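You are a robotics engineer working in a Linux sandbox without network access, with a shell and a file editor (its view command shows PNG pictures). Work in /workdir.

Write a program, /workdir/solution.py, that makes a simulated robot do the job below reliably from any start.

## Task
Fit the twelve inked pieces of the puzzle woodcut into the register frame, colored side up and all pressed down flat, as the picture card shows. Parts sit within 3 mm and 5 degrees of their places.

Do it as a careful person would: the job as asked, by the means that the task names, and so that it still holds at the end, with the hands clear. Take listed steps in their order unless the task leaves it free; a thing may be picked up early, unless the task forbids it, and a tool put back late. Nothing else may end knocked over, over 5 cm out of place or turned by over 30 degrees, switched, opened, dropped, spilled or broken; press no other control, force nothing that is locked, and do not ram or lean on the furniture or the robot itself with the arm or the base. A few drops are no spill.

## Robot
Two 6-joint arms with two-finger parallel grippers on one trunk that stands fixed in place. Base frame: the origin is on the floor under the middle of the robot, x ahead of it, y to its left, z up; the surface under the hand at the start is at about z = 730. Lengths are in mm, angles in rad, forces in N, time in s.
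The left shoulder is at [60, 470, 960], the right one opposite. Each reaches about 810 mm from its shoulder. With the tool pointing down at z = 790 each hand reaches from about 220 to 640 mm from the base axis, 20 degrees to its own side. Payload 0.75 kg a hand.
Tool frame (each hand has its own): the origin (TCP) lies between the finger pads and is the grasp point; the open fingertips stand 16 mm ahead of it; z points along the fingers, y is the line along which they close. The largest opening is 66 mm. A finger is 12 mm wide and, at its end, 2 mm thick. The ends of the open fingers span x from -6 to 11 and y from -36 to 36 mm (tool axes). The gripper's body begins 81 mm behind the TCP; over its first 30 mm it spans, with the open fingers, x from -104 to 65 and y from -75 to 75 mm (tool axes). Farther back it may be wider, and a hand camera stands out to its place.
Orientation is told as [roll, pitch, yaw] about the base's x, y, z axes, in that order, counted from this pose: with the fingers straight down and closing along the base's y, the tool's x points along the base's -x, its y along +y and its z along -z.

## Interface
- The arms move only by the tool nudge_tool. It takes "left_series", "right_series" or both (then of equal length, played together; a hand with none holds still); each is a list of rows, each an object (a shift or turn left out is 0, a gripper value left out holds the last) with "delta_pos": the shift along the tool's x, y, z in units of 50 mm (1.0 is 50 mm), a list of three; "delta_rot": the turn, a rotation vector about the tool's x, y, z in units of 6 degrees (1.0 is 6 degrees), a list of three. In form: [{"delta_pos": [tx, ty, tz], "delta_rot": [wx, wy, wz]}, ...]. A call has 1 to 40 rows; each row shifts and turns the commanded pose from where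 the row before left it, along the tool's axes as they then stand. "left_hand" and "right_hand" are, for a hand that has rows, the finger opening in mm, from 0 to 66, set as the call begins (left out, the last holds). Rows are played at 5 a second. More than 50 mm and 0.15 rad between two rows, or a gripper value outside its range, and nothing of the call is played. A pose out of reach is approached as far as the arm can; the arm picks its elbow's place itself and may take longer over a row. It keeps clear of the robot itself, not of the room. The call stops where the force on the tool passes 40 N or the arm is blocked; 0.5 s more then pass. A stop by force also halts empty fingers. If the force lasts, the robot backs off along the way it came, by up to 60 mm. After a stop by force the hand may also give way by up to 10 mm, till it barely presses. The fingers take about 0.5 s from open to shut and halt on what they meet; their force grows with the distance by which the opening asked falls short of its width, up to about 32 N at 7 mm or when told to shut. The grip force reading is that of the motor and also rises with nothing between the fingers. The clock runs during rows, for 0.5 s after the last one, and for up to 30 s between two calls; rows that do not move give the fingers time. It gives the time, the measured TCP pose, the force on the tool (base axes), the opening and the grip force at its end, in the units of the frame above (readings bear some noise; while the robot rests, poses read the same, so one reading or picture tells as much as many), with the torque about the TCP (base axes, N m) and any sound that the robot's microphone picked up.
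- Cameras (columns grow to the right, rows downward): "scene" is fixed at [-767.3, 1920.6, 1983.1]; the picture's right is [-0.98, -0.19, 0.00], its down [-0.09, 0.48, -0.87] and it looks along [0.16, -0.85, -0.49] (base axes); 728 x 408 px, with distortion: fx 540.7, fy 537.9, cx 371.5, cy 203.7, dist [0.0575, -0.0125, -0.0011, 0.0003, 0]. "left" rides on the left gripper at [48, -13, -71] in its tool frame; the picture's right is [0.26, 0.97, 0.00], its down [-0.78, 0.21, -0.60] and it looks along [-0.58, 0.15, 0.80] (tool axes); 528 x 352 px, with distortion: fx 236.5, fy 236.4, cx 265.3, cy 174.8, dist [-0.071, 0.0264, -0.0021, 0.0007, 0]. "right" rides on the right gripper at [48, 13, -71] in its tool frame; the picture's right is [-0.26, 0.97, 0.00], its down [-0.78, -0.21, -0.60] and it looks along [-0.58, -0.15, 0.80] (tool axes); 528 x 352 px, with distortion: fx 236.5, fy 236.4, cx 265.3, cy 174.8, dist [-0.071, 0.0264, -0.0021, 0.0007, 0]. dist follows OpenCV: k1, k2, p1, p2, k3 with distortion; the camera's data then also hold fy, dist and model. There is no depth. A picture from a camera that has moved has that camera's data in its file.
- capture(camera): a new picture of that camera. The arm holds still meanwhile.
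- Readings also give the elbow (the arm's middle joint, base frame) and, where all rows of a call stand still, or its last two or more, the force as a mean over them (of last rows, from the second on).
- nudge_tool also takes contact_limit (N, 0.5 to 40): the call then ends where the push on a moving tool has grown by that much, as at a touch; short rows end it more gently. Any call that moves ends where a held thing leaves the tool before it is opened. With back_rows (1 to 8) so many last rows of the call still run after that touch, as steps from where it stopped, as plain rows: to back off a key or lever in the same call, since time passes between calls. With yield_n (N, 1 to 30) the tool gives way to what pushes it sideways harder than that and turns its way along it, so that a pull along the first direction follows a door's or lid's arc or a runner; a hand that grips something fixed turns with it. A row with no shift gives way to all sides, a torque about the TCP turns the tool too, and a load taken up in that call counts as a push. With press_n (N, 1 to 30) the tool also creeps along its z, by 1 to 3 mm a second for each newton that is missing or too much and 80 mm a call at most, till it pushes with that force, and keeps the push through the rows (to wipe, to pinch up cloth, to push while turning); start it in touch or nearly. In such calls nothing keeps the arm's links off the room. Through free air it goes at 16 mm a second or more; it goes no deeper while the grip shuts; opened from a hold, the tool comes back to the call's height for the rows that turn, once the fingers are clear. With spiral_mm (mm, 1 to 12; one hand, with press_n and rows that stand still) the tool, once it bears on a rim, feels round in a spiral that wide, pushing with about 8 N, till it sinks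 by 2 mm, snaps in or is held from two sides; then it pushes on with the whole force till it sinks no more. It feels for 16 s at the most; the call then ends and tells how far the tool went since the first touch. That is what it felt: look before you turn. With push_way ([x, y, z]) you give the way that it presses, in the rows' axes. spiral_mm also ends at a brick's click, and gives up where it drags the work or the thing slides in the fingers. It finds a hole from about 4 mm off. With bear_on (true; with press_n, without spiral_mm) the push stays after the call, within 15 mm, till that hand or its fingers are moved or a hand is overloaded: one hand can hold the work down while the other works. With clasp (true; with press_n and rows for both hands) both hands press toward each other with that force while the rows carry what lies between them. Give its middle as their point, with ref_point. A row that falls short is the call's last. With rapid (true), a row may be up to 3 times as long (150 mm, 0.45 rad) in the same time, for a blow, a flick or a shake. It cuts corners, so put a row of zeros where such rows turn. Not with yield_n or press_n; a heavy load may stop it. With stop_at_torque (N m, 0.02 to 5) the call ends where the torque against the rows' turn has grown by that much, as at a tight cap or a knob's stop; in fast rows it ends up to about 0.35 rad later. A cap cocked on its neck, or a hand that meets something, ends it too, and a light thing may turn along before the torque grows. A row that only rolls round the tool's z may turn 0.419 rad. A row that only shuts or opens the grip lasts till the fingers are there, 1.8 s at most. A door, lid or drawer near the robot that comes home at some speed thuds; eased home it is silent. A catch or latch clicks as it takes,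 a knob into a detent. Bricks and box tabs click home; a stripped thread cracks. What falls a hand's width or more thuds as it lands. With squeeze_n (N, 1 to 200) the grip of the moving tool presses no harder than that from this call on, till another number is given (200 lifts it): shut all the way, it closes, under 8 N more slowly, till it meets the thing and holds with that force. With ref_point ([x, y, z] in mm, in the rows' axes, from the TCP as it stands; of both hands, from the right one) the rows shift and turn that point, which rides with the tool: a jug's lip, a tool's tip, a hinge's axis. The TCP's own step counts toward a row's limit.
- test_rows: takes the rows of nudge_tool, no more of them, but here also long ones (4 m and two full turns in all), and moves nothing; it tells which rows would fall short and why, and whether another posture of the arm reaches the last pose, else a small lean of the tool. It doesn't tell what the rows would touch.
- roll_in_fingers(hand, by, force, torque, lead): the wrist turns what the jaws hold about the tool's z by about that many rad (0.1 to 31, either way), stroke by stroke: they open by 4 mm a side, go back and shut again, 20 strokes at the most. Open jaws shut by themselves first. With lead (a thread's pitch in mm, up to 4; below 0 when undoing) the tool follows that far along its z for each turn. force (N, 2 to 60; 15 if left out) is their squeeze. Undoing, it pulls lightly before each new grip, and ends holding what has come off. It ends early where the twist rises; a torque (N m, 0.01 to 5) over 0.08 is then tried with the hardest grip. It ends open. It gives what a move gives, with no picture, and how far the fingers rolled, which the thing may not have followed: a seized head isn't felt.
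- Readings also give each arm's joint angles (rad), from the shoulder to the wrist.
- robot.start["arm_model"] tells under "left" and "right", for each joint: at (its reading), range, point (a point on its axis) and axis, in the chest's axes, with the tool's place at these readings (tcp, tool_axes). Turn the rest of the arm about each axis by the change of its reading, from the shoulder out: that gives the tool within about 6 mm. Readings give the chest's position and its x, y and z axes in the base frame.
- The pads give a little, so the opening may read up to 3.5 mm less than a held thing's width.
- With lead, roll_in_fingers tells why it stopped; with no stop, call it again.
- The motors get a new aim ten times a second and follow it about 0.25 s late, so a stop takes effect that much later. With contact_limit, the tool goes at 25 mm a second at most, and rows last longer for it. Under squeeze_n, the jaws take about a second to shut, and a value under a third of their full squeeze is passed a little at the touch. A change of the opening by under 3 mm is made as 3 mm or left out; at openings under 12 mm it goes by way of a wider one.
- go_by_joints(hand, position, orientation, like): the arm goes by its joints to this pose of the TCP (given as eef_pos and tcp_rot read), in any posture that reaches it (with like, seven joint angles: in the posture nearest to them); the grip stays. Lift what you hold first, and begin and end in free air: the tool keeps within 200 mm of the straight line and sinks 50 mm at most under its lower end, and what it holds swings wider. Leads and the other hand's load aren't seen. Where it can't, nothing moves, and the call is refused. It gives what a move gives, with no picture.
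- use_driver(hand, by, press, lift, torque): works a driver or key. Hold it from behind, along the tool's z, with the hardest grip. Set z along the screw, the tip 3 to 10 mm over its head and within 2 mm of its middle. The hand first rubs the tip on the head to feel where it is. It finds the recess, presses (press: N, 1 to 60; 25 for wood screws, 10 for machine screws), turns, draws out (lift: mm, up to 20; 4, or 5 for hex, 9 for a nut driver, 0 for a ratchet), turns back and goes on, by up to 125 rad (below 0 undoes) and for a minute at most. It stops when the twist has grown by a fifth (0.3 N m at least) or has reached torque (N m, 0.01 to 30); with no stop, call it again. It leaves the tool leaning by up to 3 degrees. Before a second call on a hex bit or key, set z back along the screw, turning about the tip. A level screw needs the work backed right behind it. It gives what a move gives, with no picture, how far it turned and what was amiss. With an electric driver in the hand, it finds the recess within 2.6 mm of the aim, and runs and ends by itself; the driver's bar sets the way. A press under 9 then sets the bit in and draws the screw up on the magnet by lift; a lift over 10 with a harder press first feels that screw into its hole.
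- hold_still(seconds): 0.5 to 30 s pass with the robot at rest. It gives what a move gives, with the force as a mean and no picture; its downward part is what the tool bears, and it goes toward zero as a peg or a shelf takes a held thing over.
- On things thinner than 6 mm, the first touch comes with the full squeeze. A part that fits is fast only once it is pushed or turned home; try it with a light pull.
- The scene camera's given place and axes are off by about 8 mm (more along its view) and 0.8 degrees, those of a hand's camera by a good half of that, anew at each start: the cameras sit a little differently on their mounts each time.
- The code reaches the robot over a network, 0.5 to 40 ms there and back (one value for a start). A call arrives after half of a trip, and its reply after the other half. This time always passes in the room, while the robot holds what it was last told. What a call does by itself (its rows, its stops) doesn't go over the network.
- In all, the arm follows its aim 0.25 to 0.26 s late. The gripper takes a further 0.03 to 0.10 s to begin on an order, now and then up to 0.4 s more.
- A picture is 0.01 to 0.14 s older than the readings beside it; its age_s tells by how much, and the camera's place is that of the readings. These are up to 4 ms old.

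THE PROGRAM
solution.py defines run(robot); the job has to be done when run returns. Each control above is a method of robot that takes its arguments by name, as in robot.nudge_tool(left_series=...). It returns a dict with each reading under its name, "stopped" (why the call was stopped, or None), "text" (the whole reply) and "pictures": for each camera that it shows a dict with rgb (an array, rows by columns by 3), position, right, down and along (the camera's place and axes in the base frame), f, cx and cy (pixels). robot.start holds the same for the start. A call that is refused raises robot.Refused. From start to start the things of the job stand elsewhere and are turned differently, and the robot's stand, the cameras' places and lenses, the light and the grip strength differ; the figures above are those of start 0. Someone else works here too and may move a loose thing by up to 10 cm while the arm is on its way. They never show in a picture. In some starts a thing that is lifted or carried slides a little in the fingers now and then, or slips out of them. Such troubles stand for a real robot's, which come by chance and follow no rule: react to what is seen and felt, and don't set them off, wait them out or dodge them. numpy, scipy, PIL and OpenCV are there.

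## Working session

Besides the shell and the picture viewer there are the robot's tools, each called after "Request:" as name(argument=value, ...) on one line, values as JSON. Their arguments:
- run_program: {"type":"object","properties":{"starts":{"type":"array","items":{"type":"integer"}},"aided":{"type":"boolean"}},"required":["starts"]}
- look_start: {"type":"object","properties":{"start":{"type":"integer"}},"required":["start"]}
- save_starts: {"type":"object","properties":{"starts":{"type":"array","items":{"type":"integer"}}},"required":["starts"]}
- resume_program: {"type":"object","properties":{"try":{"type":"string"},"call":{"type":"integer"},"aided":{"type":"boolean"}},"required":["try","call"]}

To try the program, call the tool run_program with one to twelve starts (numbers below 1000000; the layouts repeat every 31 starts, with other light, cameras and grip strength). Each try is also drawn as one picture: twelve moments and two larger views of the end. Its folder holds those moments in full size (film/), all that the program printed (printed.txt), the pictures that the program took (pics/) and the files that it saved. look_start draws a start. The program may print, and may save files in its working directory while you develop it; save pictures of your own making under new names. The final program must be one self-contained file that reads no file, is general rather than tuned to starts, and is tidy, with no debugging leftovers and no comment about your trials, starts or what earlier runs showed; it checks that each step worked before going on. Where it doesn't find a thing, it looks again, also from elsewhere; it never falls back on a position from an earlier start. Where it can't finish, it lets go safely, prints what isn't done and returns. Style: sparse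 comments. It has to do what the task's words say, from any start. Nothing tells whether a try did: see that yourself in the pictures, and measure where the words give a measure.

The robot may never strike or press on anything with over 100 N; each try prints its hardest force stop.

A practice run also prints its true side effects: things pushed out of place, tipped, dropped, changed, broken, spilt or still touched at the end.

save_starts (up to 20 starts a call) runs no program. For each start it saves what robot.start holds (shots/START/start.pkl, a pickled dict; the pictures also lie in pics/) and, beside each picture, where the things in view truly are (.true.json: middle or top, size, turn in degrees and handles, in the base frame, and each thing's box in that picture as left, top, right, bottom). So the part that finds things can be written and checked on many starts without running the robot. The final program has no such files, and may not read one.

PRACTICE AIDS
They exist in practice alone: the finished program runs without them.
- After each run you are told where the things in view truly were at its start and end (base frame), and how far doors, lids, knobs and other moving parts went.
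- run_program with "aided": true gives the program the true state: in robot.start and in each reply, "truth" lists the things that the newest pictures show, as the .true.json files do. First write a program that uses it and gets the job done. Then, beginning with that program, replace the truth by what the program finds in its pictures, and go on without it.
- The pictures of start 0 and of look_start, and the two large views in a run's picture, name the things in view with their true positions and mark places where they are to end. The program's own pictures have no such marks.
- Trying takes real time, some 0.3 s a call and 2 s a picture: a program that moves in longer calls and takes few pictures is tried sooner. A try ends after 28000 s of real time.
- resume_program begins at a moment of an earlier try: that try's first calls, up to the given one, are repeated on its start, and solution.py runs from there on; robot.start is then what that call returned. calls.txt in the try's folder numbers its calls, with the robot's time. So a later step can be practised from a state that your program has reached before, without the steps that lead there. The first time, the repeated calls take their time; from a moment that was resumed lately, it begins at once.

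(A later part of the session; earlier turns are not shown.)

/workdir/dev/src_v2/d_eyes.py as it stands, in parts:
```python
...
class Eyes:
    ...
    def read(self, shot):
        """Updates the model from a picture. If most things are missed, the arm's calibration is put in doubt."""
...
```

View /tmp/m.png

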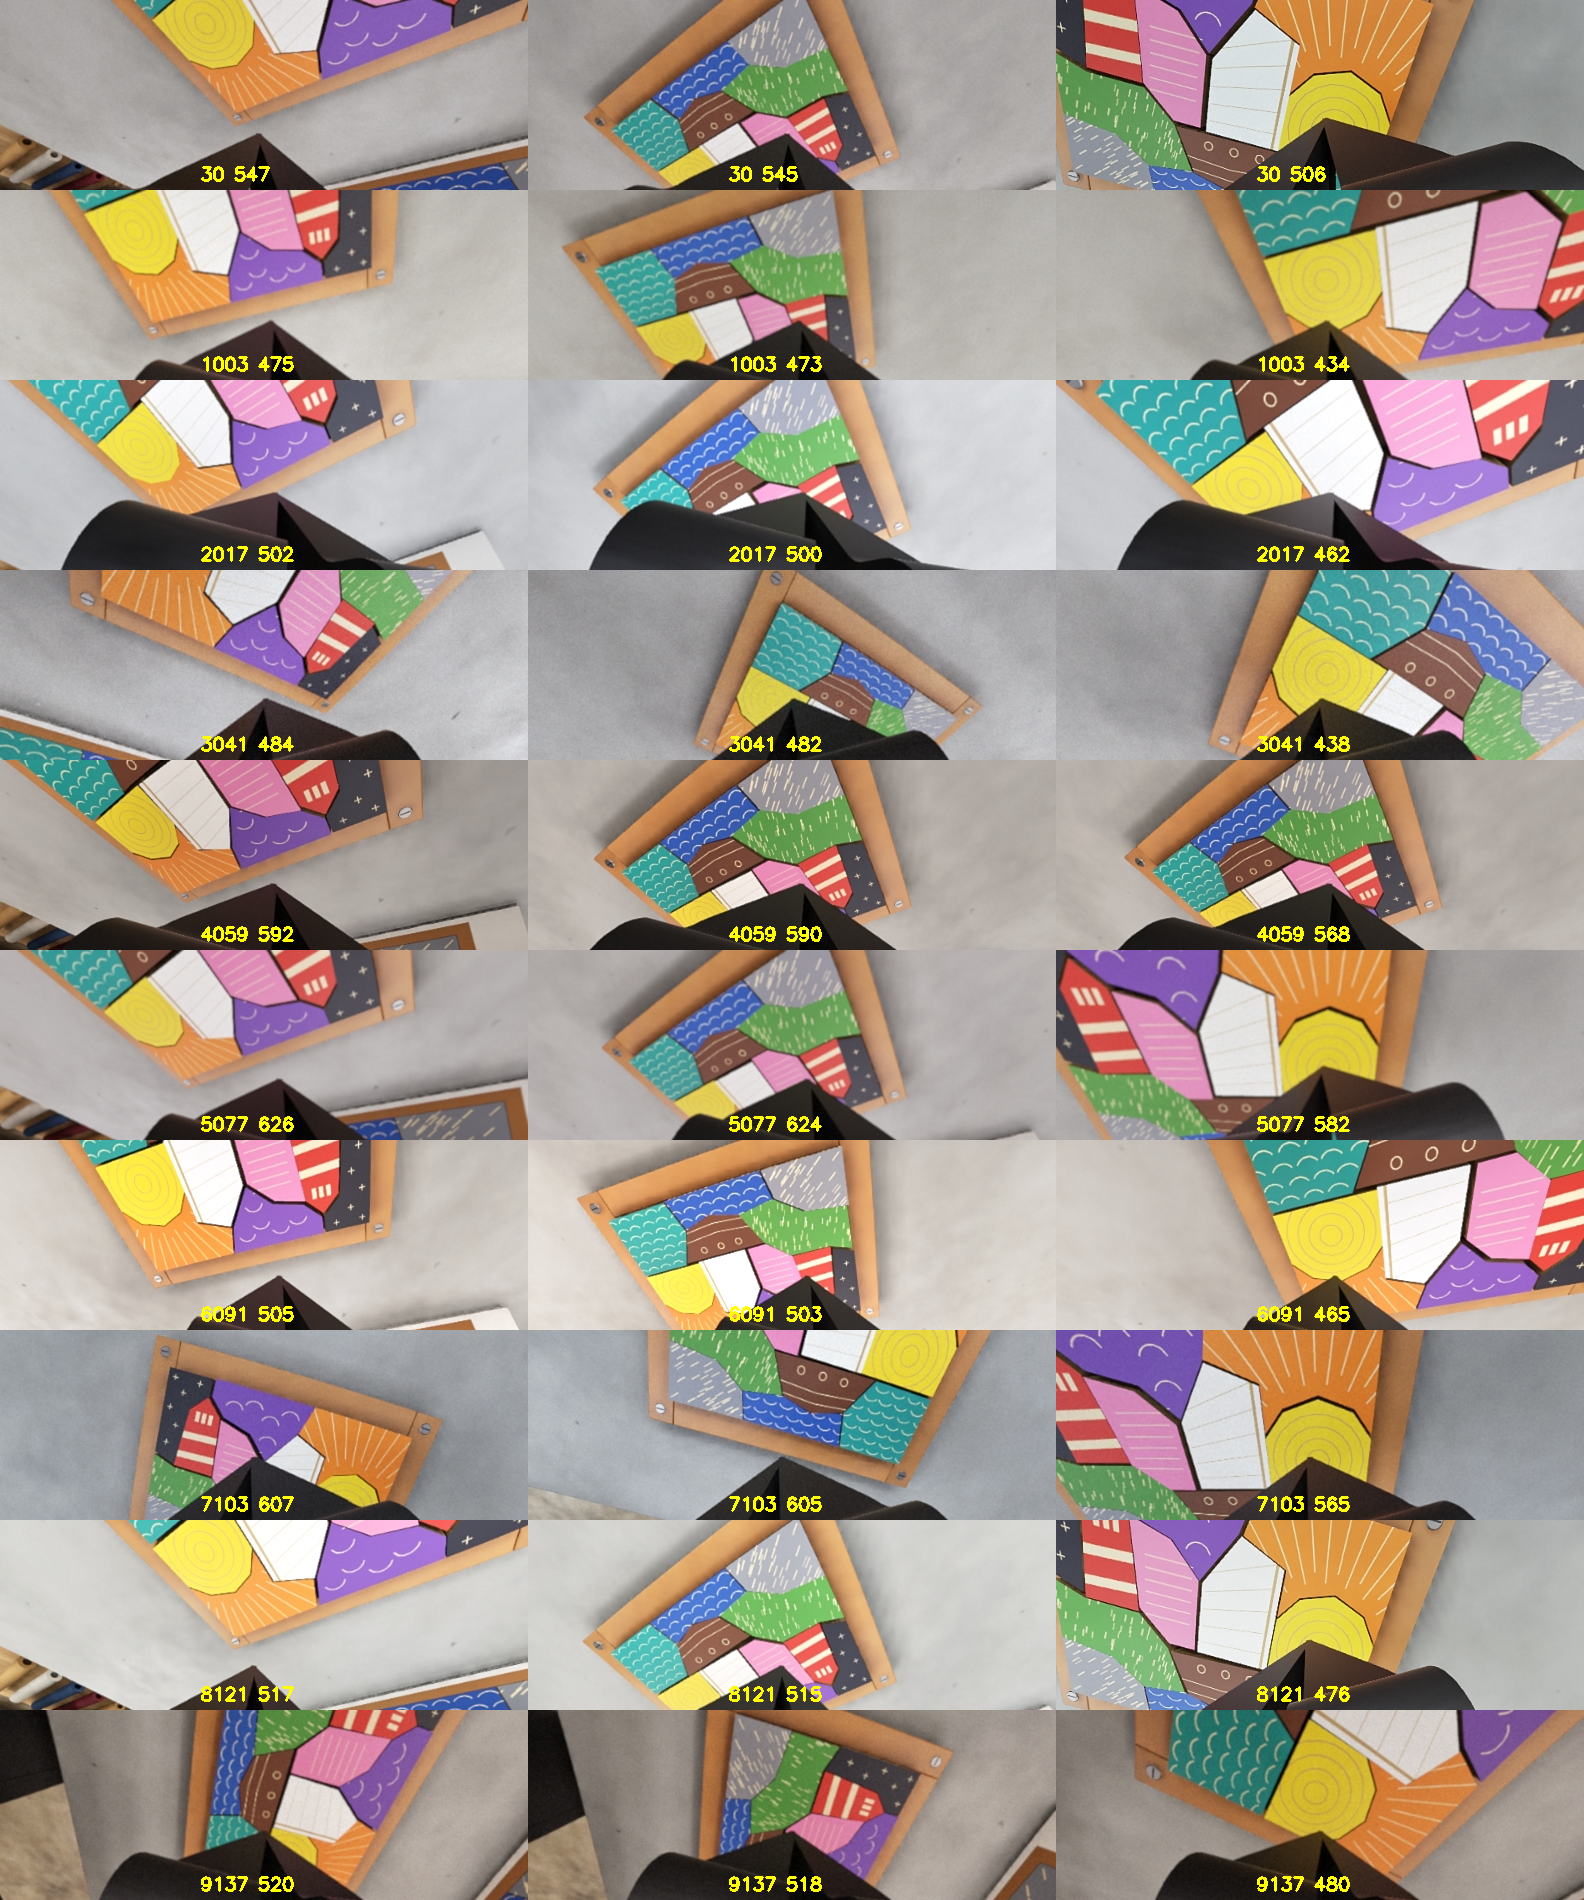

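```bash
cd /workdir; python - <<'E'
import glob,cv2,numpy as np
ims=[]
for s,c in ((7103,177),(8121,97)):
    F=sorted(glob.glob(f'/workdir/runs/054_start{s}/pics/*.png'));L=open(f'/workdir/runs/054_start{s}/calls.txt').read().split('\n')
    caps=[int(l.split()[0]) for l in L if 'capture' in l];F=F[len(F)-len(caps):];k=sum(x<c for x in caps)
    print(s,L[c-7:c+3])
    for f,n in list(zip(F,caps))[k-3:k+3]:
        im=cv2.imread(f);cv2.putText(im,f'{s} call {n}',(180,340),0,0.6,(0,255,255),2);ims.append(im)
cv2.imwrite('/tmp/m.png',np.vstack([np.hstack(ims[i:i+3]) for i in range(0,len(ims),3)]))
E
```

```text
7103 ['171 284.2 s capture', '172 286.1 s nudge_tool', '173 287.6 s nudge_tool', '174 289.0 s nudge_tool', '175 291.0 s nudge_tool', '176 291.9 s nudge_tool', '177 292.7 s go_by_joints', '178 295.0 s nudge_tool', '179 295.1 s capture', '180 302.7 s nudge_tool']
8121 ['91 139.9 s nudge_tool', '92 141.9 s nudge_tool', '93 141.9 s capture', '94 150.6 s nudge_tool', '95 154.0 s nudge_tool', '96 154.9 s nudge_tool', '97 155.7 s go_by_joints', '98 159.3 s nudge_tool', '99 159.3 s capture', '100 166.4 s nudge_tool']
```

View /tmp/m.png

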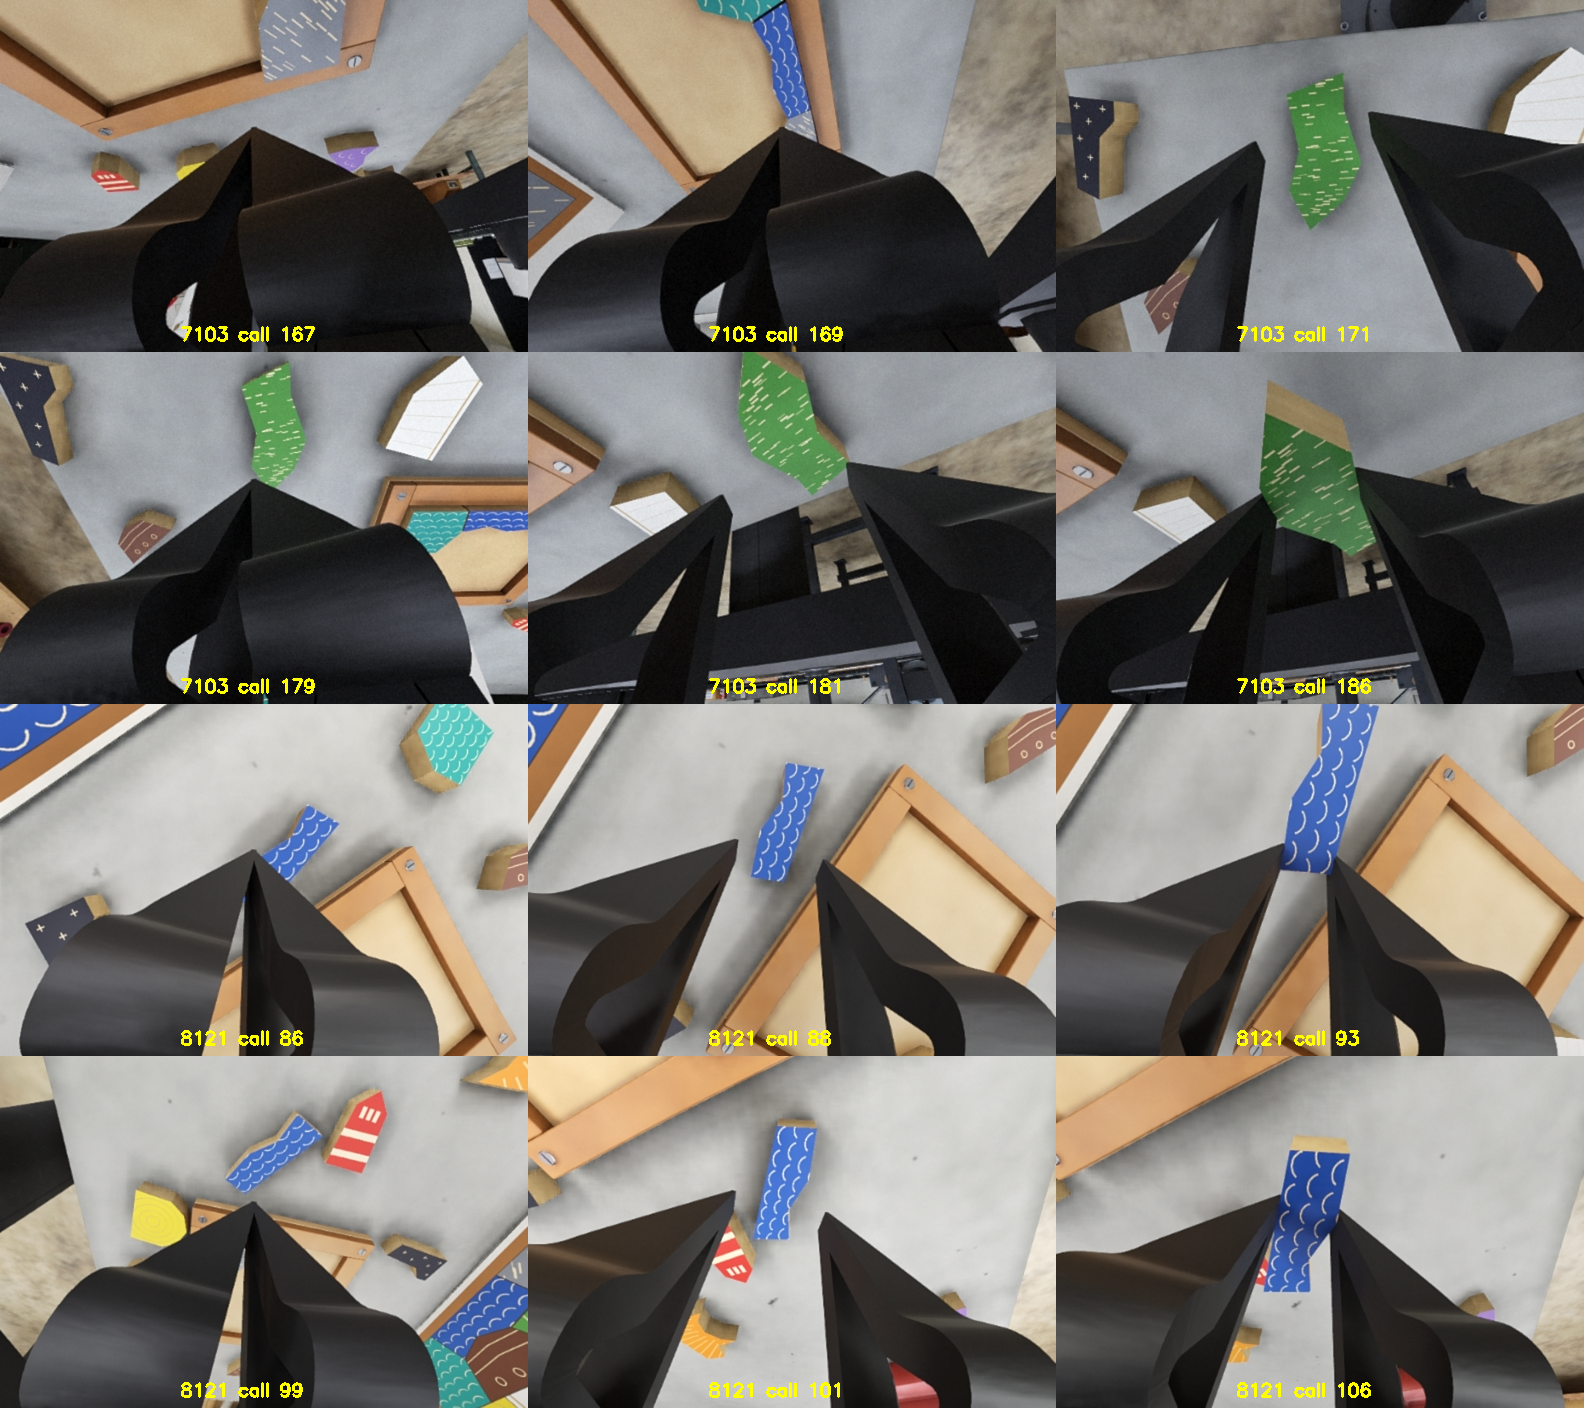

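```bash
cd /workdir && cat src/*.py | cmp - solution.py && echo same_as_build; python3 -m py_compile solution.py && echo compiles; wc -l solution.py; grep -n "open(\|imwrite\|pickle\|truth\|\.save(" solution.py | head; ls -l --time-style=full-iso solution.py; ls -dt --time-style=full-iso -l */ | head -8
```

```text
same_as_build
compiles
2291 solution.py
679:    def reopen(self):
1014:        model.reopen()
-rw-r--r-- 1 agent agent 111227 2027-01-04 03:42:10.923503198 +0000 solution.py
drwxr-xr-x   2 agent agent 4096 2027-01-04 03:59:33.583669826 +0000 __pycache__/
drwxr-xr-x 140 agent agent 4096 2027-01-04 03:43:22.126747512 +0000 runs/
drwxr-xr-x   4 agent agent 4096 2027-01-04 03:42:10.914744508 +0000 dev/
drwxr-xr-x   2 agent agent 4096 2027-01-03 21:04:57.657739261 +0000 src/
drwxr-xr-x  22 agent agent 4096 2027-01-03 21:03:55.537736641 +0000 shots/
drwxr-xr-x   2 agent agent 4096 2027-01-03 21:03:50.005736408 +0000 pics/
drwxr-xr-x   3 agent agent 4096 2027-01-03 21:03:49.997922016 +0000 start0/
```

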